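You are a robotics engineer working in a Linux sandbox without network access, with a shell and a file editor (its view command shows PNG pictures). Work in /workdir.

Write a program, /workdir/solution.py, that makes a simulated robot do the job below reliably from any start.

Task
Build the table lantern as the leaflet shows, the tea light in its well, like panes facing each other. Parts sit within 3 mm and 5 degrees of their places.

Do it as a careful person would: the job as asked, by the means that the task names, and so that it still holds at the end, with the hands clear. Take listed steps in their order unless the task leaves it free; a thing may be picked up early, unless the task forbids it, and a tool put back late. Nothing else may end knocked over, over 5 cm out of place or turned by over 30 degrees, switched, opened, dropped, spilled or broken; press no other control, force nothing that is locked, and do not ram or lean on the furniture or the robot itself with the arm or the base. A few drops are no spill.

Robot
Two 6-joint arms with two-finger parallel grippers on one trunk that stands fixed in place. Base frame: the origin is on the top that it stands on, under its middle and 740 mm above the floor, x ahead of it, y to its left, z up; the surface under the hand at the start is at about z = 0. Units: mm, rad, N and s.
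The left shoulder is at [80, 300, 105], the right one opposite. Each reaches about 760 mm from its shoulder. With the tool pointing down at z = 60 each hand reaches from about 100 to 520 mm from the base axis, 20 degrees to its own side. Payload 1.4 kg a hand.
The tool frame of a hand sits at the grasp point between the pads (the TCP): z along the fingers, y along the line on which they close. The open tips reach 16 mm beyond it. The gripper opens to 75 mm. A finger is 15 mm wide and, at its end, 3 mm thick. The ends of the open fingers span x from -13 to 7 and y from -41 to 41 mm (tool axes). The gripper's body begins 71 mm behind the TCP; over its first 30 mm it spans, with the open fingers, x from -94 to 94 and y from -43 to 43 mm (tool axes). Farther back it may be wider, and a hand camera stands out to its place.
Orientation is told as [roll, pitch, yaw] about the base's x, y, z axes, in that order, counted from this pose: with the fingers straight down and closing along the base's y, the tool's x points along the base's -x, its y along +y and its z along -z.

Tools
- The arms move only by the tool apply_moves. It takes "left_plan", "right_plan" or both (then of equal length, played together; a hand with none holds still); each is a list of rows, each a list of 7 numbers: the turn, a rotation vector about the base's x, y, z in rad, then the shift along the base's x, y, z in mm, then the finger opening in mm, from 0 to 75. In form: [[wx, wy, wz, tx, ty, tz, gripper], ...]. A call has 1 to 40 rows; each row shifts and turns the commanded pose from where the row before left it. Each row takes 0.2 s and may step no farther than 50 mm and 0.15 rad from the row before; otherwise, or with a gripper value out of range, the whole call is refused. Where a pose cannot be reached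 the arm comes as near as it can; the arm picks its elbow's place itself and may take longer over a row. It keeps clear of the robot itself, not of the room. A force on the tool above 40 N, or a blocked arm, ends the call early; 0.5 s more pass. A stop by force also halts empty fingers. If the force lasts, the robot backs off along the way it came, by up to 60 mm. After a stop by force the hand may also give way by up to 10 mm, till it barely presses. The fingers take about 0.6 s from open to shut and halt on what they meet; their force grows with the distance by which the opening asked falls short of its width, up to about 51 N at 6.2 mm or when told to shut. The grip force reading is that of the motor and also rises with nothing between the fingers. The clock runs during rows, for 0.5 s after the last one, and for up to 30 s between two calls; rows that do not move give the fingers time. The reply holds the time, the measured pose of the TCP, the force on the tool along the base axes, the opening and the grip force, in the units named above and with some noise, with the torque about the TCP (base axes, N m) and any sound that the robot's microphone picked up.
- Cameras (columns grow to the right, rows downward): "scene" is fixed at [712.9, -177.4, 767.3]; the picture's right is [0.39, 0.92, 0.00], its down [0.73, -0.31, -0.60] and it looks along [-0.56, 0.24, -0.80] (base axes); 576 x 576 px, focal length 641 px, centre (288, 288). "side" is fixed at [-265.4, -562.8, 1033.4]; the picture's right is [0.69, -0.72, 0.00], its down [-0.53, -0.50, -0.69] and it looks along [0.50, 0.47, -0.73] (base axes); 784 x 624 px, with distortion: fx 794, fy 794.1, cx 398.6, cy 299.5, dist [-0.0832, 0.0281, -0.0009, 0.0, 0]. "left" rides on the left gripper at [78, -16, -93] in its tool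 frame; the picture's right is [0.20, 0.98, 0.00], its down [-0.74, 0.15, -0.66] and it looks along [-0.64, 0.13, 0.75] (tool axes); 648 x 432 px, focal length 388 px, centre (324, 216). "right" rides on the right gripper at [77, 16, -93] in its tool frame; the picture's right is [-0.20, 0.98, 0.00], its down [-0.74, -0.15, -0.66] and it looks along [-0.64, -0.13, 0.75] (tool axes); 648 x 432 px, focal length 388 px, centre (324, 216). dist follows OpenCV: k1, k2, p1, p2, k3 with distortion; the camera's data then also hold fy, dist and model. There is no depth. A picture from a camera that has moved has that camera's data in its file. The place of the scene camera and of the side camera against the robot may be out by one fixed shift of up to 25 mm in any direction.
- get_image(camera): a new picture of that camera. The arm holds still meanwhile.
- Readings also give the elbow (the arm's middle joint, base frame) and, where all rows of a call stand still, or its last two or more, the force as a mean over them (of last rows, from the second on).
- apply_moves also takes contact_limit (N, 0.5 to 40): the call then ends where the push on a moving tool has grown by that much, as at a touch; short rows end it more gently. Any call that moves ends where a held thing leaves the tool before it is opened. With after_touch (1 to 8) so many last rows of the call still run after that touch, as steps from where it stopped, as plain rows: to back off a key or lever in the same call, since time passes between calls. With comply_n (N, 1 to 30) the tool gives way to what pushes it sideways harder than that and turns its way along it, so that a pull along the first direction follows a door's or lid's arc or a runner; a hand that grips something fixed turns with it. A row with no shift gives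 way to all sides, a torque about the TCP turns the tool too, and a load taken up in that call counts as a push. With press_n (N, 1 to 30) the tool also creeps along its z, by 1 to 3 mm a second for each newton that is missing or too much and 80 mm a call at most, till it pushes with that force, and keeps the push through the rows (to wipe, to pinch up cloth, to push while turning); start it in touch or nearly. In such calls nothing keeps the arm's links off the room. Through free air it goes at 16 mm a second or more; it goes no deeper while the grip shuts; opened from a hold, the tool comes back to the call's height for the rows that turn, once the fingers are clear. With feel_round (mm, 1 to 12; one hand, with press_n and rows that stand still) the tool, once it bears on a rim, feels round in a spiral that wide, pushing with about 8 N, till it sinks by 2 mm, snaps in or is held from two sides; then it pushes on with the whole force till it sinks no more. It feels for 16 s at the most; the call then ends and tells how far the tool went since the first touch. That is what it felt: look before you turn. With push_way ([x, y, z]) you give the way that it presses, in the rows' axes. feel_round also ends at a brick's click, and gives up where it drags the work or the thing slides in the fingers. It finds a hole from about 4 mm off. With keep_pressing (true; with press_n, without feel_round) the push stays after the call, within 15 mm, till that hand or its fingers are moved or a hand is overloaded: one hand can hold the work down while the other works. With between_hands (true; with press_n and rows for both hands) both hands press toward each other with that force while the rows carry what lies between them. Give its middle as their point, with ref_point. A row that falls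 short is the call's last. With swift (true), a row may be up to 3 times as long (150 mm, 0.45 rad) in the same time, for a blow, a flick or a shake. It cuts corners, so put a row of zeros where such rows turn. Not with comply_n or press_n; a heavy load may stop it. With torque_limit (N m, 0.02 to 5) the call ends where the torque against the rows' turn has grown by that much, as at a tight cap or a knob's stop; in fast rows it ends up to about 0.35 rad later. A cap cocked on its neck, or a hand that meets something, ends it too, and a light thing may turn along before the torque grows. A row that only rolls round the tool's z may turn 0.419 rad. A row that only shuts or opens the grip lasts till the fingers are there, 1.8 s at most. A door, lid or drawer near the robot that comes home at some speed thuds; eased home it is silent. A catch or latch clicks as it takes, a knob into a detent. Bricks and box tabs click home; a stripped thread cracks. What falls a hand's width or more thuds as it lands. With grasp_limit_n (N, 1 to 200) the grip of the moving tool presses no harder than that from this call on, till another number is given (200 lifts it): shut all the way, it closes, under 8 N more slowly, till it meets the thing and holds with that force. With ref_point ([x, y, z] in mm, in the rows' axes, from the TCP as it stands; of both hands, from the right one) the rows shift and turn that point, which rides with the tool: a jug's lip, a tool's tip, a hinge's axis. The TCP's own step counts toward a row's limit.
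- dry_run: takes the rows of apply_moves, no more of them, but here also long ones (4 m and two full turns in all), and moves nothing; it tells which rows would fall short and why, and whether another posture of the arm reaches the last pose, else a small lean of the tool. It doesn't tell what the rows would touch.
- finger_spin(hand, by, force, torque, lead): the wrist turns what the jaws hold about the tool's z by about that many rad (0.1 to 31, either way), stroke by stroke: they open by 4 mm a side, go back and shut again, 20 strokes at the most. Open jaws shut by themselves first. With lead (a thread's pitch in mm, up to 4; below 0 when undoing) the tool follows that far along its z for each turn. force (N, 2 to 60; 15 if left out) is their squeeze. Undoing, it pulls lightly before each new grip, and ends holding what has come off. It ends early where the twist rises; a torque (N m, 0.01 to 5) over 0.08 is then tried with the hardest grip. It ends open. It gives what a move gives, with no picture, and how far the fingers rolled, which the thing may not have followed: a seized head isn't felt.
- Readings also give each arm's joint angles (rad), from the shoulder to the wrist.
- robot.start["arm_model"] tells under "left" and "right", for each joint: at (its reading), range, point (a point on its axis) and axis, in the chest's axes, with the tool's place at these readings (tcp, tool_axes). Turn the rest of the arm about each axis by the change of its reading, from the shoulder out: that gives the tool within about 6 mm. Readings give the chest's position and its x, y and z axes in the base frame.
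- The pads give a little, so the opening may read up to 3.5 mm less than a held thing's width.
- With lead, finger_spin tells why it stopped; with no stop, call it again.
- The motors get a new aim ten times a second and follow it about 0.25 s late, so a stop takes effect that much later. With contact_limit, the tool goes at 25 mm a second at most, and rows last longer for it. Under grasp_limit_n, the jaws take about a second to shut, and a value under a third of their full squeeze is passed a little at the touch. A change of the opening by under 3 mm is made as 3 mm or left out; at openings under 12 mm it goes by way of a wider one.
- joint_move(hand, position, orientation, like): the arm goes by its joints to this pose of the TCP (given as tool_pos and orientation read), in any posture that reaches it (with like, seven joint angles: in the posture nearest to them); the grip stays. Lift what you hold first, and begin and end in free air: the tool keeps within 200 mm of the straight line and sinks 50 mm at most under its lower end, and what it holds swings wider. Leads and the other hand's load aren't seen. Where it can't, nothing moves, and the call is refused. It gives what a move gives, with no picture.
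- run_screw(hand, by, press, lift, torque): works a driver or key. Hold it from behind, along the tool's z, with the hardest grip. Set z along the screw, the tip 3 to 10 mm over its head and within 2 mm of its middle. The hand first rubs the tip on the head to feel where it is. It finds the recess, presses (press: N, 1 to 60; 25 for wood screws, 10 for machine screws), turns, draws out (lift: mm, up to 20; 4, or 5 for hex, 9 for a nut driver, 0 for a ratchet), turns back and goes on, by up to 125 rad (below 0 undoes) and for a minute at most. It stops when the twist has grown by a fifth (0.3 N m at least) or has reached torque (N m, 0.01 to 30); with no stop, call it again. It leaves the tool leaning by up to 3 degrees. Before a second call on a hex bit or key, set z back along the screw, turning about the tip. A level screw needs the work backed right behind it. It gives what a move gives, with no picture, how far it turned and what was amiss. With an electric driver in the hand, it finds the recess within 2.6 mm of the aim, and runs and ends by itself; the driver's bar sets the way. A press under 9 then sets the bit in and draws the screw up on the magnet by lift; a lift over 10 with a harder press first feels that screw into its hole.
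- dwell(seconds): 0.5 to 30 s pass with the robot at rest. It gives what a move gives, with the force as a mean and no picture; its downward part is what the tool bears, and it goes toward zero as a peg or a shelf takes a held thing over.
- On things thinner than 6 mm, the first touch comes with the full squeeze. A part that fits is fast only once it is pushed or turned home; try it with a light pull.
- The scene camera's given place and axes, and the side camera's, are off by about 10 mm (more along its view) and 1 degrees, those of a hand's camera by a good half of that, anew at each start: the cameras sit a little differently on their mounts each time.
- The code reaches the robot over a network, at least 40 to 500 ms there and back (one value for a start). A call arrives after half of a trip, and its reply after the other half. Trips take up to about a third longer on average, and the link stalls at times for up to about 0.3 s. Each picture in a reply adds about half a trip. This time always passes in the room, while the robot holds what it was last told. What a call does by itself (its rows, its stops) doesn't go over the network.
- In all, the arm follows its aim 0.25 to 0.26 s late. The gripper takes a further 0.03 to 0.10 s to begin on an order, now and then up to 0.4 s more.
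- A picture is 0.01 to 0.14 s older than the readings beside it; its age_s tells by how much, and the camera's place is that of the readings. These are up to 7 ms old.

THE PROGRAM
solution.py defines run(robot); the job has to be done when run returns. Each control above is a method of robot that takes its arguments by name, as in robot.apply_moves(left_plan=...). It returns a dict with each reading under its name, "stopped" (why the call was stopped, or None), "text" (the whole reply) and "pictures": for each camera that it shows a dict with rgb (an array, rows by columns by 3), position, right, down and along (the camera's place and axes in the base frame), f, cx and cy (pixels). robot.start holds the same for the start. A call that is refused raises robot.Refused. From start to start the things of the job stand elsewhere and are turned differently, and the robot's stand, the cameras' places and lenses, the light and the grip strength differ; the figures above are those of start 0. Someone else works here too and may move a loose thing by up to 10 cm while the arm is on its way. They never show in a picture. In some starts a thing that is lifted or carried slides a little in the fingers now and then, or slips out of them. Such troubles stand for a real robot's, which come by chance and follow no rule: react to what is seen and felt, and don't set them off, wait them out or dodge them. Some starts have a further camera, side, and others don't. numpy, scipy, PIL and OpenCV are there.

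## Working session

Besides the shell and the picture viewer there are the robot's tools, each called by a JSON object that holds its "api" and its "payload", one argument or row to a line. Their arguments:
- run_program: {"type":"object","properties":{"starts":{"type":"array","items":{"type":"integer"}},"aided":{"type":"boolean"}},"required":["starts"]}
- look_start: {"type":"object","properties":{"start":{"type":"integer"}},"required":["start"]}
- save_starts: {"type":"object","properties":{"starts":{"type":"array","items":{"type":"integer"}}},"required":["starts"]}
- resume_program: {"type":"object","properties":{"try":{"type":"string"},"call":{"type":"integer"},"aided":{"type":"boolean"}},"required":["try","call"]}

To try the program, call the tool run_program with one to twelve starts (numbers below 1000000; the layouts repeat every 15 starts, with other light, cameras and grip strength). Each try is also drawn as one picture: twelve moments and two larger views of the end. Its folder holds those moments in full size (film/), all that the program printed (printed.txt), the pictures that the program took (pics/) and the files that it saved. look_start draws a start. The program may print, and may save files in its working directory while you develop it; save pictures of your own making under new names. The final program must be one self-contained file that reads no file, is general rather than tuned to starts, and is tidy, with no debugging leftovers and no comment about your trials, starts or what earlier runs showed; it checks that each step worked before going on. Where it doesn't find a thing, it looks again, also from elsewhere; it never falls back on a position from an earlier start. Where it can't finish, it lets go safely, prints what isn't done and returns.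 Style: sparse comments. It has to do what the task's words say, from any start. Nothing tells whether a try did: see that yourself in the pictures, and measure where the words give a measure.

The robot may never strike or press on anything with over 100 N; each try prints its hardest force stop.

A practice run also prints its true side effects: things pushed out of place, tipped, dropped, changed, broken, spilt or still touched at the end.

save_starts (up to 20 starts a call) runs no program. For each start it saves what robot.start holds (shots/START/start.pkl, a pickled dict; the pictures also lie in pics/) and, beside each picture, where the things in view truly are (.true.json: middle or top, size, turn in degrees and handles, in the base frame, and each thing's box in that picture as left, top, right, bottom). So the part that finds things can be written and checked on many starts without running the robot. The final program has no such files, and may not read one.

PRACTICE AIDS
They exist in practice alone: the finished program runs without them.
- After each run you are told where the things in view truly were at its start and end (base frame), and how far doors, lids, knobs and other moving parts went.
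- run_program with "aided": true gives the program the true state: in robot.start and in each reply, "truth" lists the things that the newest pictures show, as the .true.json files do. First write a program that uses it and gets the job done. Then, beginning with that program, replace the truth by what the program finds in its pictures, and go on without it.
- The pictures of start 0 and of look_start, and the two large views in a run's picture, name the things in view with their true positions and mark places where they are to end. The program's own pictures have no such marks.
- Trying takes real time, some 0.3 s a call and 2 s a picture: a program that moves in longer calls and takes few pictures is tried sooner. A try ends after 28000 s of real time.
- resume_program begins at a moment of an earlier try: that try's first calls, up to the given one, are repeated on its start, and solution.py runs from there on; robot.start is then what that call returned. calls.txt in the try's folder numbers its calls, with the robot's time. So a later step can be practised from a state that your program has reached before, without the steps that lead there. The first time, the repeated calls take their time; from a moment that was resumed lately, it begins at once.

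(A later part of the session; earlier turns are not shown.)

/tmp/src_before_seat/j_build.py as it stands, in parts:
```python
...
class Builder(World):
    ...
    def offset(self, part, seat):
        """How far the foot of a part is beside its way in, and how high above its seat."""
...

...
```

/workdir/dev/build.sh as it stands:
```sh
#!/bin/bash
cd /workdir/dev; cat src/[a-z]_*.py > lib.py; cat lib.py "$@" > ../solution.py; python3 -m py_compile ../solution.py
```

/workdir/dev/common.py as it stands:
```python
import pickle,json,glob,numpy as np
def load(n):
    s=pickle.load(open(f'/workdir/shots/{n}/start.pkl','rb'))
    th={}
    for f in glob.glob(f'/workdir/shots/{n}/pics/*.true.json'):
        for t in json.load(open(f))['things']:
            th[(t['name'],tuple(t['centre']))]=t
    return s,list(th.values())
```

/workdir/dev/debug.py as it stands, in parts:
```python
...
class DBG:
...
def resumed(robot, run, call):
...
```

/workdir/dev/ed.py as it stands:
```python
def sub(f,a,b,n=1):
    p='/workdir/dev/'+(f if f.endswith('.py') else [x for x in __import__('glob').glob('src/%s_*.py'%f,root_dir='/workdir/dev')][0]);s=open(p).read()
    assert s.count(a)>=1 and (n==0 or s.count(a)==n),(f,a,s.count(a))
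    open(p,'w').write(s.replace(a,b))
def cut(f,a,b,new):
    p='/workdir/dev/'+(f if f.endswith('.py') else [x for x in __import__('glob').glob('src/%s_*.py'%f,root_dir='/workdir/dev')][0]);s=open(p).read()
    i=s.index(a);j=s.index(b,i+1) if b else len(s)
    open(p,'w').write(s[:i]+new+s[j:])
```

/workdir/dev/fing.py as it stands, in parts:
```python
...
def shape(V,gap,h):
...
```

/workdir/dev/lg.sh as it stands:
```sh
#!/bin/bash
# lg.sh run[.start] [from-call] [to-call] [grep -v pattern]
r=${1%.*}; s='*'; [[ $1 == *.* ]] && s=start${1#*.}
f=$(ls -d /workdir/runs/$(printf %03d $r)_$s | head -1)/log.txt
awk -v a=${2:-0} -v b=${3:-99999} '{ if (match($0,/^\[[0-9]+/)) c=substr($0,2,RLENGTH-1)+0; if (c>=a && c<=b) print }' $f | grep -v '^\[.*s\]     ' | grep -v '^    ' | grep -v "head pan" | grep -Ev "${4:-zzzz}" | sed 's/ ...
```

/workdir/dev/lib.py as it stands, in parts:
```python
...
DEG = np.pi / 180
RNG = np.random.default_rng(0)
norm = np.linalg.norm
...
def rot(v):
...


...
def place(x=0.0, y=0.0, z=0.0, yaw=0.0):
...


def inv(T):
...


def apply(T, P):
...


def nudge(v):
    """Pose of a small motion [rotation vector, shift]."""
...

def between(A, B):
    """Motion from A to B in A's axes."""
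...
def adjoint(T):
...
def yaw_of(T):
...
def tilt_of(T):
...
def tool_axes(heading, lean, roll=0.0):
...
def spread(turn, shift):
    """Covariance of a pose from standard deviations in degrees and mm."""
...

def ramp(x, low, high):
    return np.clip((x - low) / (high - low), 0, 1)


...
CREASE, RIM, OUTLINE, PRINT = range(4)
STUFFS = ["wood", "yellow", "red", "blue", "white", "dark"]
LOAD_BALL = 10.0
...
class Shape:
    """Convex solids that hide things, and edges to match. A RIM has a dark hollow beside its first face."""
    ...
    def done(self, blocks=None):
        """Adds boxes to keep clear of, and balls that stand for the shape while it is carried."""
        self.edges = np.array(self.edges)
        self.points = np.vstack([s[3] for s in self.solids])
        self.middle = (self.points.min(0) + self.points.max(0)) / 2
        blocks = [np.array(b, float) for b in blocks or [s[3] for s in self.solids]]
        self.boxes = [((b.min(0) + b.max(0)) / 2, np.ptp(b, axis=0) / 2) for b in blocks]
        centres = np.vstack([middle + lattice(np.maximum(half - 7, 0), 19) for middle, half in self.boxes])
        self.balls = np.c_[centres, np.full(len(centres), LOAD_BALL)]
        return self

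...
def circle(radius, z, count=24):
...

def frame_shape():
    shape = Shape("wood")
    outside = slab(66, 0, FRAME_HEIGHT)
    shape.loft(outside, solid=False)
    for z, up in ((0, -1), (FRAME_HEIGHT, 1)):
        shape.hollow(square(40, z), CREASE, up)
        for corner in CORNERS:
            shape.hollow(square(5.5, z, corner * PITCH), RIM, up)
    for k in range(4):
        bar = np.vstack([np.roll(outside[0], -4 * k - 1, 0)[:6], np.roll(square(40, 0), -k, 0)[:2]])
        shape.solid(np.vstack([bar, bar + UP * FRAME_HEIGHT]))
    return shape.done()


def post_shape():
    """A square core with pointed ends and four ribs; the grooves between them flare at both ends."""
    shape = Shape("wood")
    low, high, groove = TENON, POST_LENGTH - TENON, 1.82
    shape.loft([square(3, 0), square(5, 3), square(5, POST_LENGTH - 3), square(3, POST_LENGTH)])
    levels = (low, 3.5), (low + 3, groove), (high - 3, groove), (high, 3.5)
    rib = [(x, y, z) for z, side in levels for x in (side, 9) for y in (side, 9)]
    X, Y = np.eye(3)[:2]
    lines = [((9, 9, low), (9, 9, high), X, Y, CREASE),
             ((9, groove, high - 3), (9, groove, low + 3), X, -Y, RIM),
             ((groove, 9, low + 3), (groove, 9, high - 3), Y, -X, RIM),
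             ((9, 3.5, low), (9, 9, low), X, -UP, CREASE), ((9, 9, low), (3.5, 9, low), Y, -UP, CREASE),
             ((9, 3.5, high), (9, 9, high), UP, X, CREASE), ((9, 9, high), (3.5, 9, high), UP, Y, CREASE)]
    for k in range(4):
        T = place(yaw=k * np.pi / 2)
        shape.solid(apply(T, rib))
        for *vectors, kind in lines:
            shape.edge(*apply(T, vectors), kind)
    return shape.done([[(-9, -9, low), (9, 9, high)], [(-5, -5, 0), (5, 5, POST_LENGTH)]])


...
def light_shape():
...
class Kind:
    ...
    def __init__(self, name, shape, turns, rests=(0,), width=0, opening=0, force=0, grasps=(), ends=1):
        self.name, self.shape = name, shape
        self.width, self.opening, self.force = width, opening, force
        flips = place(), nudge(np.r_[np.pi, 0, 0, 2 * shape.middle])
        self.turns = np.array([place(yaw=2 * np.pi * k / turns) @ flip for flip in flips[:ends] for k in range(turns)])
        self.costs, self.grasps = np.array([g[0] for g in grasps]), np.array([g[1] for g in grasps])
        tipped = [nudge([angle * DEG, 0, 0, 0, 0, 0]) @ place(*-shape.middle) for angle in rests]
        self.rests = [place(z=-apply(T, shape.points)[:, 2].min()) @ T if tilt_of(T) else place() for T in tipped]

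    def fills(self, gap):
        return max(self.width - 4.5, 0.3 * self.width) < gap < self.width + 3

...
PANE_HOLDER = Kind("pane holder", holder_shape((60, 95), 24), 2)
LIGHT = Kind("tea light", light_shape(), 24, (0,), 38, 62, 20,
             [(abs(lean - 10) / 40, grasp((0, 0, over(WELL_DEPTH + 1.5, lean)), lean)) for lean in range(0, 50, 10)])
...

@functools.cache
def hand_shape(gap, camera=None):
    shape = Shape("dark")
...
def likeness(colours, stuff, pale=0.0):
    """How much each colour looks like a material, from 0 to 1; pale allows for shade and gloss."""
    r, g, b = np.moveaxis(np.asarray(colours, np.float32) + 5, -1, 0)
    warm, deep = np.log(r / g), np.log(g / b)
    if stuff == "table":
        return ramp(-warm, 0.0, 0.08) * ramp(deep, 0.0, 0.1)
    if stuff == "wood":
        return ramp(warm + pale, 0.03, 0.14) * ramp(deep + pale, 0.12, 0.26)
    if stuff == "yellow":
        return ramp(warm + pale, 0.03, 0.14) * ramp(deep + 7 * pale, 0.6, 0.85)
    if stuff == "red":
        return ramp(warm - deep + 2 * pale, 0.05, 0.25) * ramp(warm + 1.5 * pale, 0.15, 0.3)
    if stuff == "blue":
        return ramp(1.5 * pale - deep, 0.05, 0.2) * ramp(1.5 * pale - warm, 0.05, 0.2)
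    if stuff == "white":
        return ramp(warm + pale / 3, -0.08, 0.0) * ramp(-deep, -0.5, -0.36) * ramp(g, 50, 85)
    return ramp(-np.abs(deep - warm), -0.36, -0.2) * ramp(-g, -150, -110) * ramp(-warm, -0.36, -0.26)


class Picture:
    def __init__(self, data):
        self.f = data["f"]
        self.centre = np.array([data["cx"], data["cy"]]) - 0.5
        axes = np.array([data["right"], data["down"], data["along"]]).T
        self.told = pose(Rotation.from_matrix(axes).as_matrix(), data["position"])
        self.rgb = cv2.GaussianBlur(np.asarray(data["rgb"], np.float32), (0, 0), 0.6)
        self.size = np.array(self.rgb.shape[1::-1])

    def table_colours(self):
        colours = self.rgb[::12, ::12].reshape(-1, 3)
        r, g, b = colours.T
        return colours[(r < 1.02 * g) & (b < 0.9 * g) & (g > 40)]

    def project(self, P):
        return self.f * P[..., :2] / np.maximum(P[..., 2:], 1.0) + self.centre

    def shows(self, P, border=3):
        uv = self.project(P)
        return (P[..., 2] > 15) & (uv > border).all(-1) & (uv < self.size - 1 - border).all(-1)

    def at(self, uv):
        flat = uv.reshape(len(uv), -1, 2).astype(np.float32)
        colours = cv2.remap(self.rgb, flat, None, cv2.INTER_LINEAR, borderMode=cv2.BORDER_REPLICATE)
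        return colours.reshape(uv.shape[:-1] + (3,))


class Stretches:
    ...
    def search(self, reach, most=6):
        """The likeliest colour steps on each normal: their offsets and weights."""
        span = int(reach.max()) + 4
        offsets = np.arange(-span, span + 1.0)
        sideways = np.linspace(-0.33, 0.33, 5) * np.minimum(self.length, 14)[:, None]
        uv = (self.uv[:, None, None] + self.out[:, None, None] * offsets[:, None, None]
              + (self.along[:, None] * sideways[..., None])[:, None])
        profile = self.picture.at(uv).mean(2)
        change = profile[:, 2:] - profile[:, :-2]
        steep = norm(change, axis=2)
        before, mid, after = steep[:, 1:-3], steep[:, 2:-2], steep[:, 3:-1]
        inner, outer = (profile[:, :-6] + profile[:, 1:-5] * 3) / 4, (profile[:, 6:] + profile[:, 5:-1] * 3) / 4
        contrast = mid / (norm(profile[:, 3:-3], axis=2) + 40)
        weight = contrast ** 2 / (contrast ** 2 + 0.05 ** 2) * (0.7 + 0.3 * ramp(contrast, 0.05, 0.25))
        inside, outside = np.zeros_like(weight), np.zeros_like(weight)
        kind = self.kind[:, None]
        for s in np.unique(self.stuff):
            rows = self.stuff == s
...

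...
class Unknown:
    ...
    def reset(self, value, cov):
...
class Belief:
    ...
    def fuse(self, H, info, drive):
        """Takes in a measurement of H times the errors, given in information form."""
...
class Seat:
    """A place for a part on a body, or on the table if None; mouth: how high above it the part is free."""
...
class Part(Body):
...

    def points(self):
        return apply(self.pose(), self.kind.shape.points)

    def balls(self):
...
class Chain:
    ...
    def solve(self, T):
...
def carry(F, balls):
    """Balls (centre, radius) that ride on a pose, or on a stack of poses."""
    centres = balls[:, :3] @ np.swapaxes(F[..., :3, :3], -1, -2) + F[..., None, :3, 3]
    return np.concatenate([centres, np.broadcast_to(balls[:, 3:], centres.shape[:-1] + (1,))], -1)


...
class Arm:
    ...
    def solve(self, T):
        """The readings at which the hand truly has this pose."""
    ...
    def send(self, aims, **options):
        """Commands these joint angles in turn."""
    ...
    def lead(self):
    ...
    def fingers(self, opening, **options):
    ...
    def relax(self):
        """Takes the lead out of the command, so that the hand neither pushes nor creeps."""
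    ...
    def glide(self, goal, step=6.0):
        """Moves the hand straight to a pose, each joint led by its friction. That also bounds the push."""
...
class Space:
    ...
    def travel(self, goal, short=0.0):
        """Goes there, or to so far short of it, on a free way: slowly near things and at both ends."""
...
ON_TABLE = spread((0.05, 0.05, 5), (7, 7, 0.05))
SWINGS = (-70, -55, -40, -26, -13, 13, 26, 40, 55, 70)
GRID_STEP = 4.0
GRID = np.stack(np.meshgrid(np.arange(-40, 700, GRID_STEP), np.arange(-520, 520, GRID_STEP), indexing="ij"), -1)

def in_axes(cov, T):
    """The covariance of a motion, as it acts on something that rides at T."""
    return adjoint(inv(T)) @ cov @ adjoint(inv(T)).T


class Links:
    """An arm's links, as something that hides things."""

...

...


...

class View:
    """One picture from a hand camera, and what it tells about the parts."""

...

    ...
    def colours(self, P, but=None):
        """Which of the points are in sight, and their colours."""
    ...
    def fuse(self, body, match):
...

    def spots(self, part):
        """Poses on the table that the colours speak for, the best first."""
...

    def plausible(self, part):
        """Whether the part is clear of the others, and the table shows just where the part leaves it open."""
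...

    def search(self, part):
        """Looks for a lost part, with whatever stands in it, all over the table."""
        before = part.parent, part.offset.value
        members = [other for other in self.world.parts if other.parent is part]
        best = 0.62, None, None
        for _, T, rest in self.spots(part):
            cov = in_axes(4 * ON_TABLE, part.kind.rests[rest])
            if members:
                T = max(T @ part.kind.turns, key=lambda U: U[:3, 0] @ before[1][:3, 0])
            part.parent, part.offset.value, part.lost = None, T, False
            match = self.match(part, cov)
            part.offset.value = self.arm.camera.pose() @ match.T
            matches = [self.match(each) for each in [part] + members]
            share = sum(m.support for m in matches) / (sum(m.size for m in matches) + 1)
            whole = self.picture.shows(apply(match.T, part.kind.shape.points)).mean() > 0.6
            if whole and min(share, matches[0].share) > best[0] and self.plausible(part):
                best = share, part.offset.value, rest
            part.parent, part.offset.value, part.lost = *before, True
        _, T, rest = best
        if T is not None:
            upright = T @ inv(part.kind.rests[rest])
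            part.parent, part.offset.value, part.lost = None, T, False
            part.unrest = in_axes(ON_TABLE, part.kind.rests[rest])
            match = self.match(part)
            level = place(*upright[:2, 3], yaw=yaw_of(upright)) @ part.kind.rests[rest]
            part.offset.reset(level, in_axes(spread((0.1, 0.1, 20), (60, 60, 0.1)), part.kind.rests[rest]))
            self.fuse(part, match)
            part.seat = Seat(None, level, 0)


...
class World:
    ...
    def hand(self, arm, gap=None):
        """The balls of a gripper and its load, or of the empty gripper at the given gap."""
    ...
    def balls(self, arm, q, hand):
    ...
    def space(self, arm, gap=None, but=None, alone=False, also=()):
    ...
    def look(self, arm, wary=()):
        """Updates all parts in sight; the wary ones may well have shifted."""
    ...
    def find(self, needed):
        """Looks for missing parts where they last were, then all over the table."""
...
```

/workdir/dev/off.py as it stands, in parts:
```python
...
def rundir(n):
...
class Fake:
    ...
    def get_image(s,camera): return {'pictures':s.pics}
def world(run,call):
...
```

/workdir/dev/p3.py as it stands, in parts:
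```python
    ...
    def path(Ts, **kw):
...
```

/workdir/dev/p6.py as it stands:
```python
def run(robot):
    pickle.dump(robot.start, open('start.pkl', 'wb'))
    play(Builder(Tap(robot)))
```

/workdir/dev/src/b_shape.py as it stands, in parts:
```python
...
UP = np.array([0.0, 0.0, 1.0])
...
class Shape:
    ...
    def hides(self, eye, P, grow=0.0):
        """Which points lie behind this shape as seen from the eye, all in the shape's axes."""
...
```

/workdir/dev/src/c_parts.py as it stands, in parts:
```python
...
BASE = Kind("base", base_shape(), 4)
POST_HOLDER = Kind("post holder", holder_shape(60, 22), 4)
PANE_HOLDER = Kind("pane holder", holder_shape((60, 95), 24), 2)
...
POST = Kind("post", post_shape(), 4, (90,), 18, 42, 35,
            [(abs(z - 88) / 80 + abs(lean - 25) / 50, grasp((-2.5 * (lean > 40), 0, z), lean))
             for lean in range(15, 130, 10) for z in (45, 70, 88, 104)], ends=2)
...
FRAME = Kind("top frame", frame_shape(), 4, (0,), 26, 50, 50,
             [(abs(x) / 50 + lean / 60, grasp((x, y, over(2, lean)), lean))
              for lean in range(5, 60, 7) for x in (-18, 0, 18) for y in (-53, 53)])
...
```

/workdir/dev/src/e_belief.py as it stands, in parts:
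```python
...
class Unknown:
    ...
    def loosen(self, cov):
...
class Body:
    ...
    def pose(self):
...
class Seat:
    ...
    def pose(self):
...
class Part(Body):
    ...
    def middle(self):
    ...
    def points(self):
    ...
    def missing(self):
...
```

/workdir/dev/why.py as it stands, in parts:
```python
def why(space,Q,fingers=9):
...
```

```bash
cd /workdir/dev && cat > x0.py <<'EOF'
class X:
    def __init__(s, robot, run='26.13', call=278):
        s.w = w = resumed(robot, run, call); s.arm = w.arms[1]; s.robot = s.arm.robot
        s.part = next(p for p in w.parts if p.lost); w.look(s.arm); w.find([s.part]); s.n = 0
    def tell(s, what):
        r = s.robot.get_image(camera='right'); m = s.part.middle()
        t = min((t for t in r['truth'] if t['name'].endswith('pane')), key=lambda t: norm(m - t['centre']), default=None)
        print(what, t and (t['centre'], t['yaw'], t['tilt'], t['foot_top_z']), 'gap', s.arm.gap, 'tips', s.tips().round(1).tolist(), 'F', DBG.last.get('right_force') or s.F)
        s.n += 1; cv2.imwrite('x%02d.jpg' % s.n, np.asarray(r['pictures']['right']['rgb'])[..., ::-1])
    def tips(s):
        return apply(s.arm.hand.pose(), [[0.3, k * s.arm.gap / 2, 15.8] for k in (-1, 1)])
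    def go(s, T, n=1, step=4):
        for _ in range(n): s.arm.glide(T, step)
        s.F = DBG.last.get('right_force')
    def axes(s):
        T = s.part.pose(); A = [(k * T[:3, i], h) for i, h in ((0, 46), (2, 54)) for k in (-1, 1)]
        return max(A, key=lambda a: a[0][0]), max(A, key=lambda a: a[0][1])
EOF
cat > p8.py <<'EOF'
def run(robot):
    x = X(robot); w, arm, part = x.w, x.arm, x.part
    def goal(z):
        (u, a), (v, b) = x.axes(); d = (u + v) / 2 ** .5
        R = tool_axes(np.arctan2(d[1], d[0]), 0.)
        return pose(R, (part.middle() - u * a - v * b + d * 18) * [1, 1, 0] + UP * (z + 15.8))
    w.space(arm).travel(arm.solve(goal(40))); w.look(arm, [part]); x.go(goal(12)); w.look(arm, [part])
    x.go(goal(3), 2); x.tell('above')
    for z in (1, -1, -2): x.go(goal(z)); x.tell('z%d' % z)
    arm.relax(); arm.fingers(0., grasp_limit_n=6); x.tell('shut')
    if arm.gap > 8:
        for z in (5, 20, 50): x.go(goal(z)); x.tell('lift')
    arm.fingers(40.); x.go(goal(30)); w.look(arm, [part]); w.find([part])
    # friction lift with one tip, pushing along +v
    def goal(s, z):
        R = rot(u * 15 * DEG) @ tool_axes(np.arctan2(u[1], u[0]), 0.)
        return pose(R, m + v * (s - b) + UP * z - R @ [0.3, -20, 15.8])
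    for z in (30, 10):
        (u, a), (v, b) = x.axes(); m = part.middle() * [1, 1, 0]
        if z == 30: w.space(arm).travel(arm.solve(goal(-5, z)))
        x.go(goal(-5, z)); w.look(arm, [part])
    for z in (3, 0, -1): x.go(goal(-5, z))
    x.tell('down'); z0 = x.tips()[0, 2]
    x.go(goal(3, z0 - .5), 1, 1.5); x.tell('push')
    for k in (1, 2, 3): x.go(goal(3 + 10 * k, z0 + 3 * k), 1, 1.5); x.tell('rise')
EOF
./build.sh debug.py x0.py p8.py
```

```text
(no output)
```

{"api": "resume_program", "payload": {
  "try": "026_start13",
  "call": 278,
  "aided": true
}}

```text
start 13: the program crashed; ended at 491 s after 20 calls; force stops 0; side effects: none; picture: runs/030_start13/film.png
truly, at the start (base frame, mm): lantern base middle [327.0, 38.0, 10.0], turned -85.0 degrees; grooved post middle [360.0, 227.0, 77.0], turned -87.0 degrees; grooved post middle [363.0, 163.0, 77.0], turned -87.0 degrees; grooved post middle [427.0, 166.0, 77.0], turned -87.0 degrees; grooved post middle [424.0, 230.0, 77.0], turned -87.0 degrees; star pane middle [393.0, -106.0, 64.0], turned -9.0 degrees; heart pane middle [386.0, -150.0, 64.0], turned -9.0 degrees; star pane middle [379.0, -195.0, 64.0], turned -9.0 degrees; heart pane middle [372.0, -239.0, 64.0], turned -9.0 degrees; battery tea light middle [168.0, 39.0, 19.0], turned -94.0 degrees; top frame middle [232.0, 208.0, 8.0], turned -94.0 degrees; lantern roof middle [173.0, -148.0, 28.0], turned -116.0 degrees; post holder middle [393.0, 197.0, 11.0], turned -87.0 degrees; pane holder middle [382.0, -173.0, 12.0], turned -99.0 degrees; leaflet middle [587.0, 51.0, 133.0], turned -89.0 degrees
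truly, at the end (base frame, mm): lantern base middle [327.0, 38.0, 10.0], turned -85.0 degrees; grooved post middle [384.0, -9.0, 75.0], turned -175.0 degrees; grooved post middle [281.0, -18.0, 75.0], turned -175.0 degrees; grooved post middle [271.0, 85.0, 75.0], turned -85.0 degrees; grooved post middle [375.0, 95.0, 75.0], turned -84.0 degrees; star pane middle [393.0, -106.0, 64.0], turned -9.0 degrees; heart pane middle [386.0, -150.0, 64.0], turned -9.0 degrees; star pane middle [501.0, -277.0, 2.0], turned 9.0 degrees; heart pane middle [370.0, -239.0, 64.0], turned -9.0 degrees; battery tea light middle [327.0, 38.0, 34.0], turned -114.0 degrees; top frame middle [232.0, 208.0, 8.0], turned -94.0 degrees; lantern roof middle [173.0, -148.0, 28.0], turned -116.0 degrees; pane holder middle [382.0, -173.0, 12.0], turned -99.0 degrees; post holder middle [393.0, 197.0, 11.0], turned -87.0 degrees; leaflet middle [587.0, 51.0, 133.0], turned -89.0 degrees
above ([487.0, -298.0, 2.0], 7.0, 90, [0.0, 3.0]) gap 74.8 tips [[486.6, -361.1, 0.3], [427.5, -315.2, 0.5]] F [5.5, -0.3, 0.3]
z1 ([487.0, -298.0, 2.0], 7.0, 90, [0.0, 3.0]) gap 74.8 tips [[486.8, -360.4, 0.2], [427.6, -314.6, 0.2]] F [4.7, -0.2, 0.8]
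z-1 ([487.0, -298.0, 2.0], 7.0, 90, [0.0, 3.0]) gap 74.8 tips [[486.8, -359.1, -0.3], [427.4, -313.6, -0.3]] F [-3.5, -0.8, 2.6]
z-2 ([487.0, -298.0, 2.0], 7.0, 90, [0.0, 3.0]) gap 74.8 tips [[487.0, -358.6, -0.4], [427.7, -313.1, -0.5]] F [7.4, 0.7, 3.4]
shut ([501.0, -277.0, 2.0], 9.0, 90, [0.0, 3.0]) gap 0.0 tips [[457.0, -336.2, -0.2], [457.0, -336.2, -0.2]] F [7.4, 0.7, 3.4]
Traceback (most recent call last):
  File "solution.py", line 1899, in run
    if z == 30: w.space(arm).travel(arm.solve(goal(-5, z)))
                ~~~~~~~~~~~~~~~~~~~^^^^^^^^^^^^^^^^^^^^^^^^
  File "solution.py", line 1780, in f
    try: r = g(self, *a, **k)
             ~^^^^^^^^^^^^^^^
  File "solution.py", line 1056, in travel
    raise Failed(f"no free way for the {self.arm.side} arm")
<run_path>.Failed: no free way for the right arm
```

```bash
cd /workdir/dev && cat > p8.py <<'EOF'
exec(open('/workdir/dev/why.py').read()) if os.path.exists('/workdir/dev/why.py') else 0
def run(robot):
    x = X(robot); w, arm, part = x.w, x.arm, x.part
    arm.fingers(70.)
    def goal(s, z, tilt):
        R = rot(u * tilt * DEG) @ tool_axes(np.arctan2(u[1], u[0]), 0.)
        return pose(R, m - u * 5 + v * (s - b) + UP * z - R @ [0.3, -arm.gap / 2, 15.8])
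    for z in (30, 10):
        (u, a), (v, b) = x.axes(); m = part.middle() * [1, 1, 0]
        if z == 30: print(u, v, a, b, arm.solve(goal(-3, z, 8))); w.space(arm).travel(arm.solve(goal(-3, z, 8)))
        x.go(goal(-3, z, 8)); w.look(arm, [part])
    for z in (3, 0, -1): x.go(goal(-3, z, 8))
    x.tell('down'); z0 = x.tips()[0, 2]
    x.go(goal(3, z0 - .5, 8), 1, 1.5); x.tell('push')
    x.go(goal(10, z0 + 4, 8), 1, 1.5); x.tell('rise')
    x.go(goal(14, z0 + 8, 8), 1, 1.5); x.tell('rise')
    x.go(goal(5, 12, 2.5)); w.look(arm, [part]); w.look(arm, [part])
    (u, a), (v, b) = x.axes(); m = part.middle() * [1, 1, 0]
    for z in (6, 2, 0, -2, -4): x.go(goal(-3, z, 2.2))
    x.tell('down2')
    def press(Ts, n=10):
        arm.send(arm.solve(np.array(Ts)) + arm.lead(), press_n=n); x.F = DBG.last['right_force']
    T = arm.hand.pose(); q = arm.solve(place(z=-10) @ T); arm.send([q, q]); x.F = DBG.last['right_force']; x.tell('press')
    arm.fingers(0., grasp_limit_n=4); x.tell('shut')
    T = arm.hand.pose(); far = place(*(x.tips()[0] + v * 2 * b) * [1, 1, 0])
    for t in (0, 5, 10, 20):
        Ts = [far @ nudge(np.r_[-u * k * DEG, 0, 0, 0]) @ inv(far) @ T @ place(z=8) for k in np.linspace(t, t + (5 if t < 10 else 10), 6)[1:]]
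        arm.send(arm.solve(np.array(Ts))); x.F = DBG.last['right_force']; x.tell('turn %d' % t)
        if arm.gap < 20: break
EOF
./build.sh debug.py x0.py p8.py
```

```text
(no output)
```

{"api": "resume_program", "payload": {
  "try": "026_start13",
  "call": 278,
  "aided": true
}}

```text
start 13: the program ran to its end; ended at 505 s after 32 calls; force stops 0; side effects: none; picture: runs/031_start13/film.png
truly, at the start (base frame, mm): lantern base middle [327.0, 38.0, 10.0], turned -85.0 degrees; grooved post middle [360.0, 227.0, 77.0], turned -87.0 degrees; grooved post middle [363.0, 163.0, 77.0], turned -87.0 degrees; grooved post middle [427.0, 166.0, 77.0], turned -87.0 degrees; grooved post middle [424.0, 230.0, 77.0], turned -87.0 degrees; star pane middle [393.0, -106.0, 64.0], turned -9.0 degrees; heart pane middle [386.0, -150.0, 64.0], turned -9.0 degrees; star pane middle [379.0, -195.0, 64.0], turned -9.0 degrees; heart pane middle [372.0, -239.0, 64.0], turned -9.0 degrees; battery tea light middle [168.0, 39.0, 19.0], turned -94.0 degrees; top frame middle [232.0, 208.0, 8.0], turned -94.0 degrees; lantern roof middle [173.0, -148.0, 28.0], turned -116.0 degrees; post holder middle [393.0, 197.0, 11.0], turned -87.0 degrees; pane holder middle [382.0, -173.0, 12.0], turned -99.0 degrees; leaflet middle [587.0, 51.0, 133.0], turned -89.0 degrees
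truly, at the end (base frame, mm): lantern base middle [327.0, 38.0, 10.0], turned -85.0 degrees; grooved post middle [384.0, -9.0, 75.0], turned -175.0 degrees; grooved post middle [281.0, -18.0, 75.0], turned -175.0 degrees; grooved post middle [271.0, 85.0, 75.0], turned -85.0 degrees; grooved post middle [375.0, 95.0, 75.0], turned -84.0 degrees; star pane middle [393.0, -106.0, 64.0], turned -9.0 degrees; heart pane middle [386.0, -150.0, 64.0], turned -9.0 degrees; star pane middle [487.0, -261.0, 2.0], turned 6.0 degrees; heart pane middle [370.0, -239.0, 64.0], turned -9.0 degrees; battery tea light middle [327.0, 38.0, 34.0], turned -114.0 degrees; top frame middle [232.0, 208.0, 8.0], turned -94.0 degrees; lantern roof middle [173.0, -148.0, 28.0], turned -116.0 degrees; pane holder middle [382.0, -172.0, 12.0], turned -99.0 degrees; post holder middle [393.0, 197.0, 11.0], turned -87.0 degrees; leaflet middle [587.0, 51.0, 133.0], turned -89.0 degrees
[ 0.99  0.13 -0.  ] [-0.13  0.99  0.  ] 46 54 [-0.09  0.9   0.6   1.68 -0.15 -0.21]
down ([487.0, -298.0, 2.0], 7.0, 90, [0.0, 3.0]) gap 69.9 tips [[488.9, -346.9, -0.3], [479.7, -278.3, 9.4]] F [-2.3, -0.7, 0.1]
push ([487.0, -298.0, 2.0], 7.0, 90, [0.0, 3.0]) gap 69.9 tips [[489.4, -345.0, 1.1], [480.5, -276.4, 10.8]] F [1.8, 0.0, -0.5]
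rise ([486.0, -289.0, 2.0], 7.0, 90, [0.0, 3.0]) gap 69.9 tips [[487.3, -335.5, 2.2], [478.7, -266.8, 11.9]] F [6.7, -1.1, -0.3]
rise ([486.0, -288.0, 2.0], 7.0, 90, [0.0, 3.0]) gap 69.9 tips [[488.1, -331.0, 8.5], [479.0, -262.4, 18.1]] F [7.4, -0.2, -0.5]
down2 ([486.0, -288.0, 2.0], 7.0, 90, [0.0, 3.0]) gap 69.9 tips [[489.7, -337.1, -0.7], [480.8, -267.8, 2.1]] F [0.3, 0.4, 2.9]
press ([486.0, -288.0, 2.0], 7.0, 90, [0.0, 3.0]) gap 69.9 tips [[489.9, -337.2, -1.0], [481.1, -267.9, 1.8]] F [1.8, -0.6, 5.4]
shut ([487.0, -261.0, 2.0], 6.0, 90, [0.0, 3.0]) gap 0.0 tips [[487.8, -304.4, 1.7], [487.8, -304.4, 1.7]] F [1.8, -0.6, 5.4]
turn 0 ([487.0, -261.0, 2.0], 6.0, 90, [0.0, 3.0]) gap 0.0 tips [[488.7, -306.7, 2.6], [488.7, -306.7, 2.6]] F [-0.9, -0.8, -1.3]
```

```bash
cd /workdir/dev && cat > p8.py <<'EOF'
def run(robot):
    x = X(robot); w, arm, part = x.w, x.arm, x.part
    H = w.parts[4].pose(); n = H[:3, 1] * -np.sign(H[1, 1]); O = H[:3, 3] + n * 95
    def flat(p, d):  # middle, direction of top
        return place(*p[:2], yaw=np.arctan2(d[1], d[0]))
    arm.fingers(40.)
    def drag(goal):
        now = flat(part.middle(), part.pose()[:3, 2]); turn = between(now, goal)[2]
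        R = tool_axes(-turn / 2, 0.); g = inv(now) @ pose(R, now[:3, 3] + UP * 18.8)
        w.space(arm).travel(arm.solve(place(z=25) @ now @ g)); w.look(arm, [part])
        x.go(place(z=-3) @ now @ g, 2); x.tell('pressed')
        x.go(place(z=-4) @ goal @ g); x.tell('dragged'); print('   want', goal[:2, 3], turn / DEG)
        D = arm.hand.pose() @ inv(g) @ inv(now); D = place(*D[:2, 3], yaw=yaw_of(D))
        part.offset.value = D @ part.offset.value; part.offset.loosen(part.unrest)
        x.go(place(z=30) @ goal @ g); w.look(arm, [part]); w.find([part])
    drag(flat(O + n * 90, n)); drag(flat(O + n * 60, n))
    def T(theta, r, tilt):
        e = np.cross(UP, n); R = rot(e * tilt * DEG) @ tool_axes(np.arctan2(e[1], e[0]), 0.)
        s = -np.sign(R[:, 1] @ n); c, sn = np.cos(theta * DEG), np.sin(theta * DEG)
        return pose(R, O + n * (r * c + 1.5 * sn) + UP * r * sn - R @ [0.3, s * 22.5, 15.8])
    w.space(arm).travel(arm.solve(place(z=25) @ T(0, 122, -3))); w.look(arm, [part])
    r = (apply(part.pose(), [0, 0, 108]) - O) @ n + 5
    x.go(place(z=25) @ T(0, r, -3)); x.go(place(z=-1) @ T(0, r, -3), 2); x.tell('behind')
    x.go(place(z=-1) @ T(0, 104, -3), 1, 2); x.tell('pushed')
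    for th in (6, 14, 24, 36, 48, 60, 72, 85):
        x.go(T(th, 104, th * .4), 1, 3); x.tell('arc%d' % th)
    x.go(T(87, 112, 34), 1, 2); x.tell('free')
    G = T(90, 90, 10); G[:3, 3] = O + n * 14 + UP * 98
    x.go(G, 1, 3); x.tell('over')
    arm.relax(); arm.fingers(0., grasp_limit_n=35); x.go(place(z=40) @ G); x.tell('up')
EOF
./build.sh debug.py x0.py p8.py
```

```text
(no output)
```

{"api": "resume_program", "payload": {
  "try": "026_start13",
  "call": 278,
  "aided": true
}}

```text
start 13: the program crashed; ended at 721 s after 88 calls; force stops 0; side effects: none; picture: runs/032_start13/film.png
truly, at the start (base frame, mm): lantern base middle [327.0, 38.0, 10.0], turned -85.0 degrees; grooved post middle [360.0, 227.0, 77.0], turned -87.0 degrees; grooved post middle [363.0, 163.0, 77.0], turned -87.0 degrees; grooved post middle [427.0, 166.0, 77.0], turned -87.0 degrees; grooved post middle [424.0, 230.0, 77.0], turned -87.0 degrees; star pane middle [393.0, -106.0, 64.0], turned -9.0 degrees; heart pane middle [386.0, -150.0, 64.0], turned -9.0 degrees; star pane middle [379.0, -195.0, 64.0], turned -9.0 degrees; heart pane middle [372.0, -239.0, 64.0], turned -9.0 degrees; battery tea light middle [168.0, 39.0, 19.0], turned -94.0 degrees; top frame middle [232.0, 208.0, 8.0], turned -94.0 degrees; lantern roof middle [173.0, -148.0, 28.0], turned -116.0 degrees; post holder middle [393.0, 197.0, 11.0], turned -87.0 degrees; pane holder middle [382.0, -173.0, 12.0], turned -99.0 degrees; leaflet middle [587.0, 51.0, 133.0], turned -89.0 degrees
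truly, at the end (base frame, mm): lantern base middle [327.0, 38.0, 10.0], turned -85.0 degrees; grooved post middle [384.0, -9.0, 75.0], turned -175.0 degrees; grooved post middle [281.0, -18.0, 75.0], turned -175.0 degrees; grooved post middle [271.0, 85.0, 75.0], turned -85.0 degrees; grooved post middle [375.0, 95.0, 75.0], turned -84.0 degrees; star pane middle [393.0, -106.0, 64.0], turned -9.0 degrees; heart pane middle [385.0, -150.0, 64.0], turned -9.0 degrees; star pane middle [397.0, -364.0, 2.0], turned -34.0 degrees; heart pane middle [370.0, -239.0, 64.0], turned -10.0 degrees; battery tea light middle [327.0, 38.0, 34.0], turned -114.0 degrees; top frame middle [232.0, 208.0, 8.0], turned -94.0 degrees; lantern roof middle [173.0, -148.0, 28.0], turned -116.0 degrees; post holder middle [393.0, 197.0, 11.0], turned -87.0 degrees; pane holder middle [382.0, -172.0, 12.0], turned -99.0 degrees; leaflet middle [587.0, 51.0, 133.0], turned -89.0 degrees
pressed ([487.0, -298.0, 2.0], 7.0, 90, [0.0, 3.0]) gap 39.7 tips [[490.3, -311.5, 3.1], [484.9, -272.2, 3.2]] F [5.7, 0.1, 3.5]
dragged ([398.0, -364.0, 2.0], -34.0, 90, [0.0, 3.0]) gap 39.7 tips [[353.1, -370.1, 2.9], [358.5, -330.7, 2.7]] F [4.2, 0.7, 2.4]
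   want [ 351.51 -349.04] -16.154852387498945
Traceback (most recent call last):
  File "solution.py", line 1895, in run
    drag(flat(O + n * 90, n)); drag(flat(O + n * 60, n))
    ~~~~^^^^^^^^^^^^^^^^^^^^^
  File "solution.py", line 1894, in drag
    x.go(place(z=30) @ goal @ g); w.look(arm, [part]); w.find([part])
                                                       ~~~~~~^^^^^^^^
  File "solution.py", line 1401, in find
    raise Failed(f"can't find the {part.kind.name}")
<run_path>.Failed: can't find the star pane
```

```bash
cd /workdir/dev && W=200 N=14 ./lg.sh 32.13 286 330 'travel|glide'; ls ../runs/032_start13/ov | head -8 | tr '\n' ' '; python3 mont.py 3 0.35 ../runs/032_start13/x02.jpg $(ls ../runs/032_start13/ov/*.jpg | sed -n 3,7p)
```

```text
[289 486s] look right pane h 0.79/28; !star p 0.09/88 LOST: star pane
[292 495s] fingers right 75.0 -> 74.8 0.0 moved [-0.3 -0.1 -0.1]
[293 495s] look right roof 0.84/10; pane h 0.78/11; heart 0.86/31; heart 0.86/15; !star p 0.06/50 LOST: star pane
[296 507s] fingers left 75.0 -> 75.1 0.1 moved [-1.8 -0.5 -0.2]
[297 507s] look left roof 0.98/17; pane h 0.98/33; heart 0.90/21; heart 0.86/9; !star p 0.18/50 LOST: star pane
[299 512s] look left top fr 0.98/37; base 0.93/14; post h 0.95/45; post 0.77/46; post 0.91/23 LOST: star pane
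[301 516s] look left top fr 0.94/47; base 0.90/36; post h 0.94/24; pane h 0.95/24; tea li 0.92/8; post 0.75/38; post 0.88/57; post 0.79/61; post 0.69/38; heart 0.85/28; heart 0.81/26; star p 0.83/13; 
[303 519s] look left top fr 0.94/43; roof 0.72/42; base 0.91/19; pane h 0.96/15; tea li 0.91/7; post 0.75/29; post 0.86/49; post 0.78/51; post 0.73/32; heart 0.87/14; star p 0.82/25; !star p 0.14/21 L
[305 525s] look left roof 0.84/61; base 0.89/9; pane h 0.96/38; post 0.90/24; heart 0.86/13; heart 0.88/11; star p 0.71/9; !star p 0.08/9 LOST: star pane
[307 533s] look left top fr 0.94/18; base 0.88/27; post h 0.95/30; pane h 0.93/17; post 0.67/27; post 0.71/37; post 0.83/8; post 0.87/21; heart 0.92/11; heart 0.74/9; star p 0.89/30 LOST: star pane
[309 542s] look left post h 0.99/11 LOST: star pane
[311 548s] look left roof 0.93/50; pane h 0.97/23; heart 0.86/15; heart 0.87/13; !star p 0.19/37 LOST: star pane
[313 557s] look left roof 0.78/50 LOST: star pane
[317 572s] look right roof 0.93/31; pane h 0.98/37; heart 0.90/18; heart 0.86/19; star p 0.89/7; !star p 0.22/39 LOST: star pane
279.jpg 282.jpg 289.jpg 293.jpg 297.jpg 299.jpg 301.jpg 303.jpg 
```

View /workdir/dev/v.png

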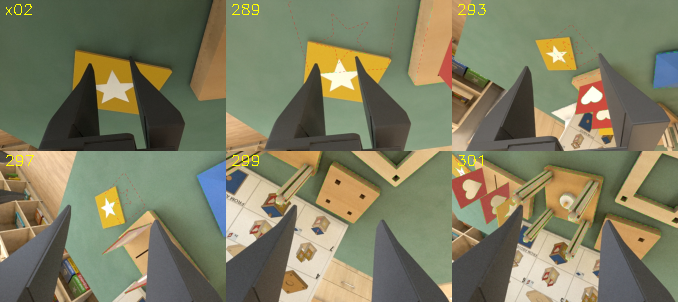

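```bash
cd /workdir/dev && cat > /tmp/t.py <<'EOF'
exec(open('/workdir/dev/off.py').read())
def log(*a): pass
for run in ['27.%d'%i for i in (21,22,23,24,25,26,27,28,29,30,31,35)]:
    d=rundir(run);acc={}
    for f in sorted(glob.glob(d+'/st/[0-9]*.pkl'))[4:40:3]:
        w=world(run,int(os.path.basename(f)[:-4]));v=View(w,w.eye)
        for p in w.parts:
            if p.missing(): continue
            k=p.kind
            if k is POST: P=np.array([(x,y,z) for z in range(20,115,10) for x,y in [(9.3*a,5.5*b)[::c] for a in(-1,1) for b in(-1,1) for c in(-1,1)]])
            elif k is FRAME: P=np.array([(*(53*a,t)[::c],16.3) for a in(-1,1) for c in(-1,1) for t in range(-30,31,10)])
            elif k in(BASE,POST_HOLDER,PANE_HOLDER): P=np.array([(*(48*a,t)[::c],k.shape.points[:,2].max()+.3) for a in(-1,1) for c in(-1,1) for t in range(-30,31,10)])
            else: continue
            s,c=v.colours(apply(p.pose(),P),p);c=c+5
            if k is POST: c=c[~k.shape.hides(apply(inv(p.pose()),w.eye.camera.pose()[:3,3]),P[s])]
            acc.setdefault(k.name,[]).extend(np.c_[np.log(c[:,0]/c[:,1]),np.log(c[:,1]/c[:,2])])
    print(run,*['%s w%s d%s'%(k[:6],*(np.percentile(np.array(a),[15,50,85],axis=0).T*100).round().astype(int).tolist()) for k,a in sorted(acc.items())])
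EOF
python3 /tmp/t.py | sed 's/, /,/g'
```

```text
27.21 base w[29,34,37] d[46,59,69] pane h w[26,31,41] d[33,41,68] post w[15,21,26] d[26,34,41] post h w[28,35,38] d[38,54,60] top fr w[18,23,24] d[26,41,44]
27.22 base w[30,33,36] d[52,61,70] pane h w[29,33,35] d[50,55,59] post w[13,19,24] d[25,32,39] post h w[27,33,36] d[40,49,58] top fr w[18,20,22] d[29,33,39]
27.23 base w[30,33,36] d[56,61,70] pane h w[25,32,37] d[44,55,60] post w[13,21,24] d[24,35,40] post h w[27,29,35] d[40,45,56] top fr w[18,20,21] d[31,39,40]
27.24 base w[30,33,35] d[49,60,69] pane h w[29,30,37] d[39,43,58] post w[14,21,25] d[30,36,47] post h w[29,33,38] d[43,53,62] top fr w[18,20,23] d[32,37,41]
27.25 base w[29,34,37] d[53,63,74] pane h w[30,33,38] d[51,58,66] post w[13,18,22] d[26,31,37] post h w[26,32,36] d[39,47,58] top fr w[19,21,23] d[33,38,40]
27.26 base w[32,35,39] d[52,65,71] pane h w[26,28,34] d[36,39,58] post w[14,20,26] d[26,33,41] post h w[30,35,38] d[45,55,61] top fr w[19,23,25] d[29,41,44]
27.27 base w[31,34,37] d[52,59,71] pane h w[28,31,38] d[42,49,59] post w[13,17,24] d[24,28,39] post h w[28,33,36] d[40,48,58] top fr w[21,22,23] d[35,39,40]
27.28 base w[27,32,36] d[44,54,71] pane h w[30,35,36] d[54,59,62] post w[13,18,23] d[26,30,38] post h w[30,32,36] d[44,51,58] top fr w[17,19,22] d[28,31,37]
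27.29 base w[29,33,36] d[48,61,72] pane h w[27,31,33] d[41,49,52] post w[14,20,27] d[29,34,47] post h w[34,36,38] d[55,58,62] top fr w[20,21,22] d[35,37,39]
27.30 base w[30,33,37] d[48,61,72] pane h w[27,29,35] d[43,47,58] post w[13,18,26] d[24,32,43] post h w[26,35,37] d[37,56,59] top fr w[18,19,22] d[27,29,39]
27.31 base w[33,35,36] d[60,66,70] pane h w[26,29,39] d[37,45,60] post w[13,20,25] d[28,35,43] post h w[32,34,35] d[46,51,55] top fr w[19,21,21] d[38,40,42]
27.35 base w[31,34,35] d[53,63,68] pane h w[25,29,37] d[37,45,61] post w[12,19,25] d[23,33,42] post h w[30,33,36] d[42,51,56] top fr w[19,21,24] d[33,38,42]
```

```bash
cd /workdir/dev && cp -r src src_grid && cp lib.py lib_grid.py && cat > /tmp/e.py <<'EOF'
from ed import *
sub('b','STUFFS = ["wood", ','STUFFS = ["wood", "birch", ')
sub('d','''    if stuff == "yellow":''','''    if stuff == "birch":
        return likeness(colours, "wood", pale) * ramp(3 * pale - warm, -0.31, -0.25)
    if stuff == "yellow":''')
sub('c','''def frame_shape():
    shape = Shape("wood")''','''def frame_shape():
    shape = Shape("birch")''')
sub('c','''both ends."""
    shape = Shape("wood")''','''both ends."""
    shape = Shape("birch")''')
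sub('c','''        tipped = [nudge([angle * DEG, 0, 0, 0, 0, 0]) @ place(*-shape.middle) for angle in rests]
        self.rests = [place(z=-apply(T, shape.points)[:, 2].min()) @ T if tilt_of(T) else place() for T in tipped]
''','')
sub('c','''        self.name, self.shape = name, shape
''','''        self.name, self.shape, self.rests = name, shape, np.array(rests) * DEG
''')
sub('c','''    def fills(self, gap):''','''    def lying(self, ways):
        """Poses for rows of: yaw, tip and spin, the place of the middle, and the height of the lowest point."""
        R = Rotation.from_euler("ZXZ", ways[:, :3]).as_matrix()
        lowest = (R[:, 2] @ self.shape.points.T).min(1)
        return pose(R, ways[:, 3:] - np.c_[R[:, :2] @ self.shape.middle, lowest])

    def fills(self, gap):''')
sub('c','light_shape(), 24, (0,)','light_shape(), 24, (0, 90)')
sub('d','''    def at(self, uv):
        flat = uv.reshape(len(uv), -1, 2).astype(np.float32)
        colours = cv2.remap(self.rgb, flat, None, cv2.INTER_LINEAR, borderMode=cv2.BORDER_REPLICATE)
        return colours.reshape(uv.shape[:-1] + (3,))
''','''    def contrast(self, C, inside, outside, width):
        """For sets of points: how much of their outline has the one mask within and the other without."""
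        uv = self.project(C)
        hull = np.take_along_axis(uv, (uv @ circle(1, 0, 12)[:, :2].T).argmax(1)[..., None], 1)[:, :, None]
        side = np.roll(hull, -1, 1) - hull
        length = norm(side, axis=3) + 1e-6
        on, out = hull + side * np.linspace(0.1, 0.9, 5)[:, None], side[..., ::-1] * [width, -width] / length[..., None]
        return (sample(inside, on - out) * sample(outside, on + out) * length).mean(2).sum(1) / length.sum((1, 2))
''')
sub('d','''class Picture:''','''def sample(image, uv):
    flat = uv.reshape(len(uv), -1, 2).astype(np.float32)
    values = cv2.remap(image, flat, None, cv2.INTER_LINEAR, borderMode=cv2.BORDER_REPLICATE)
    return values.reshape(uv.shape[:-1] + image.shape[2:])


class Picture:''')
sub('d','self.picture.at(uv).mean(2)','sample(self.picture.rgb, uv).mean(2)')
cut('h','GRID_STEP = ','\n\ndef in_axes','''FALLEN = spread(6, 6)
HIGHEST_REST = 30.0
''')
cut('h','@functools.cache\ndef footprints','class View','')
cut('h','    def spots(self, part):','    def plausible','''    def masks(self, part):
        """Where the part's colour shows but not on a known part, and where the table or other known parts show."""
        picture, stuff = self.picture, part.kind.shape.stuff
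        alike, unlike = np.zeros((2, *picture.rgb.shape[:2]), np.float32)
        for other in self.world.parts:
            for *_, points in () if other.missing() else other.kind.shape.solids:
                C = apply(inv(self.arm.camera.pose()) @ other.pose(), points)
                if C[:, 2].min() > 15:
                    outline = cv2.convexHull(picture.project(C).round().astype(np.int32))
                    cv2.fillConvexPoly(alike if other.kind.shape.stuff == stuff else unlike, outline, 1)
        inside = (likeness(picture.rgb, stuff) * (1 - alike)).astype(np.float32)
        return inside, np.maximum(likeness(picture.rgb, "table"), 0.7 * unlike * (1 - inside)).astype(np.float32)

    def guesses(self, part, masks, fallen):
        """Poses at which the part's outline runs around its colour: flat on the table, or fallen in any way."""
        kind, picture, camera = part.kind, self.picture, self.arm.camera.pose()
        pixels = np.argwhere((masks[0] > 0.6) & (cv2.blur(masks[1], (61, 61)) > 0.1))[:, ::-1]
        rays = np.c_[(pixels - picture.centre) / picture.f, np.ones(len(pixels))] @ camera[:3, :3].T
        spots = camera[:2, 3] + rays[:, :2] * (camera[2, 3] - 25) / np.maximum(-rays[:, 2:], 0.01)
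        spots = spots[(np.abs(spots - [330, 0]) < [400, 560]).all(1)]
        if len(spots) < 150:
            return []

        def merit(ways, width):
            C = carry(inv(camera) @ kind.lying(ways), kind.shape.corners)
            return picture.contrast(C, *blurred, width)

        count, free = 4000, np.array([1, fallen, fallen, 1, 1, fallen])
        ways = RNG.uniform(-1, 1, (count, 6)) * [np.pi, np.pi, np.pi, 40, 40, HIGHEST_REST] * free
        ways[:, 1] += RNG.choice(kind.rests, count)
        ways[:, 3:] = np.c_[ways[:, 3:5] + RNG.choice(spots, count), np.abs(ways[:, 5])]
        for width, count in ((9, 200), (5, 100), (2.5, 60)):
            blurred = [cv2.GaussianBlur(mask, (0, 0), width) for mask in masks]
            merits = merit(ways, width)
            ways, merits = (values[np.argsort(-merits)[:count]] for values in (ways, merits))
            for _ in range(50 if fallen else 15):
                size = width * RNG.uniform(0.2, 1.5, (count, 1))
                tried = ways + RNG.normal(0, [0.02, 0.03, 0.02, 1, 1, 1], ways.shape) * free * size
                tried[:, 5] = np.clip(tried[:, 5], 0, HIGHEST_REST)
                gains = merit(tried, width) - merits
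                ways[gains > 0], merits = tried[gains > 0], merits + np.maximum(gains, 0)
        poses = []
        for T in kind.lying(ways[np.argsort(-merits)])[:(merits > max(0.15, 0.6 * merits.max())).sum()]:
            axis = np.outer([0, 2], kind.shape.middle)
            if all(np.abs(apply(T, axis) - apply(U, axis)).max() > 14 for U in poses):
                poses.append(T)
        return poses[:10 if fallen else 5]

''')
cut('h','    def search(self, part):',None,'''    def search(self, part):
        """Looks for a lost part, with whatever stands in it, all over the table."""
        before, masks = (part.parent, part.offset.value), self.masks(part)
        members = [other for other in self.world.parts if other.parent is part]
        best = 0.62, None, None, None
        for fallen in (False, True)[:1 + bool(part.tried)]:
            for T in self.guesses(part, masks, fallen):
                if members:
                    T = max(T @ part.kind.turns, key=lambda U: U[:3, 0] @ before[1][:3, 0])
                part.parent, part.offset.value, part.lost = None, T, False
                match = self.match(part, part.about_middle(FALLEN if fallen else 4 * ON_TABLE))
                part.offset.value = self.arm.camera.pose() @ match.T
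                matches = [self.match(each) for each in [part] + members]
                share = sum(m.support for m in matches) / (sum(m.size for m in matches) + 1) - 0.05 * fallen
                whole = self.picture.shows(apply(match.T, part.kind.shape.points)).mean() > 0.6
                if whole and min(share, matches[0].share) > best[0] and self.plausible(part):
                    best = share, part.offset.value if fallen else T, matches[0], fallen
                part.parent, part.offset.value, part.lost = *before, True
        _, T, match, fallen = best
        if match:
            part.parent, part.offset.value, part.lost = None, T, False
            part.unrest = part.about_middle(FALLEN if fallen else ON_TABLE)
            part.offset.reset(T, part.about_middle(spread((0.1, 0.1, 20), (60, 60, 0.1)) + 9 * FALLEN * fallen))
            self.fuse(part, match)
            part.seat = Seat(None, part.pose(), 0)


''')
sub('e','''    def points(self):''','''    def about_middle(self, cov):
        """The covariance of its pose for motions about its middle, in the table's axes."""
        return in_axes(cov, place(*-self.middle()) @ self.pose())

    def points(self):''')
cut('h','def in_axes','class Links','')
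sub('a','''def ramp(''','''def in_axes(cov, T):
    """The covariance of a motion, as it acts on something that rides at T."""
    return adjoint(inv(T)) @ cov @ adjoint(inv(T)).T


def ramp(''')
sub('b','''        self.middle = (self.points''','''        self.corners = self.points[ConvexHull(self.points).vertices]
        self.middle = (self.points''')
sub('f','''np.broadcast_to(balls[:, 3:], centres.shape[:-1] + (1,))], -1)''','''balls[:, 3:] + 0 * centres[..., :1]], -1)''')
EOF
PYTHONPATH=. python3 /tmp/e.py; ./build.sh debug.py p6.py
cat > t_find.py <<'EOF'
import sys
src=open('/workdir/dev/off.py').read()
exec(src.replace('lib.py',sys.argv[1]))
def log(*a): pass
from collections import Counter
res=Counter();tt=0
for run in sys.argv[2:]:
    d=rundir(run);fs=[int(os.path.basename(f)[:-4]) for f in sorted(glob.glob(d+'/st/[0-9]*.pkl'))]
    ref=[p.middle() for p in world(run,fs[8]).parts[:6]]
    for c in fs[:8]:
        w=world(run,c)
        for p in w.parts[:6]: p.lost=True;p.offset.value=place(z=-500)
        v=View(w,w.eye);t=time.time()
        for p in w.parts[:6]: v.search(p)
        tt+=time.time()-t
        for p,m in zip(w.parts,ref):
            if not p.lost:
                ok=norm(p.middle()-m)<45;res[p.kind.name+('' if ok else ' WRONG')]+=1
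                if not ok: print(run,c,p.kind.name,p.middle().round(),m.round())
print(sys.argv[1],sorted(res.items()),round(tt))
EOF
R="27.21 27.22 27.23 27.24 27.25 27.26 27.27 27.28 27.29 27.30 27.31 27.35"; export OMP_NUM_THREADS=1; (python3 t_find.py lib_grid.py $R | tail -12) & python3 t_find.py lib.py $R 2>&1 | tail -20; wait
```

```text
lib_grid.py [('base', 52), ('pane holder', 41), ('post holder', 37), ('roof', 42), ('tea light', 50), ('top frame', 36)] 102
27.27 23 base [197. 218.   9.] [331.   1.  11.]
lib.py [('base', 52), ('base WRONG', 1), ('pane holder', 48), ('post holder', 33), ('roof', 46), ('tea light', 48), ('top frame', 41)] 151
```

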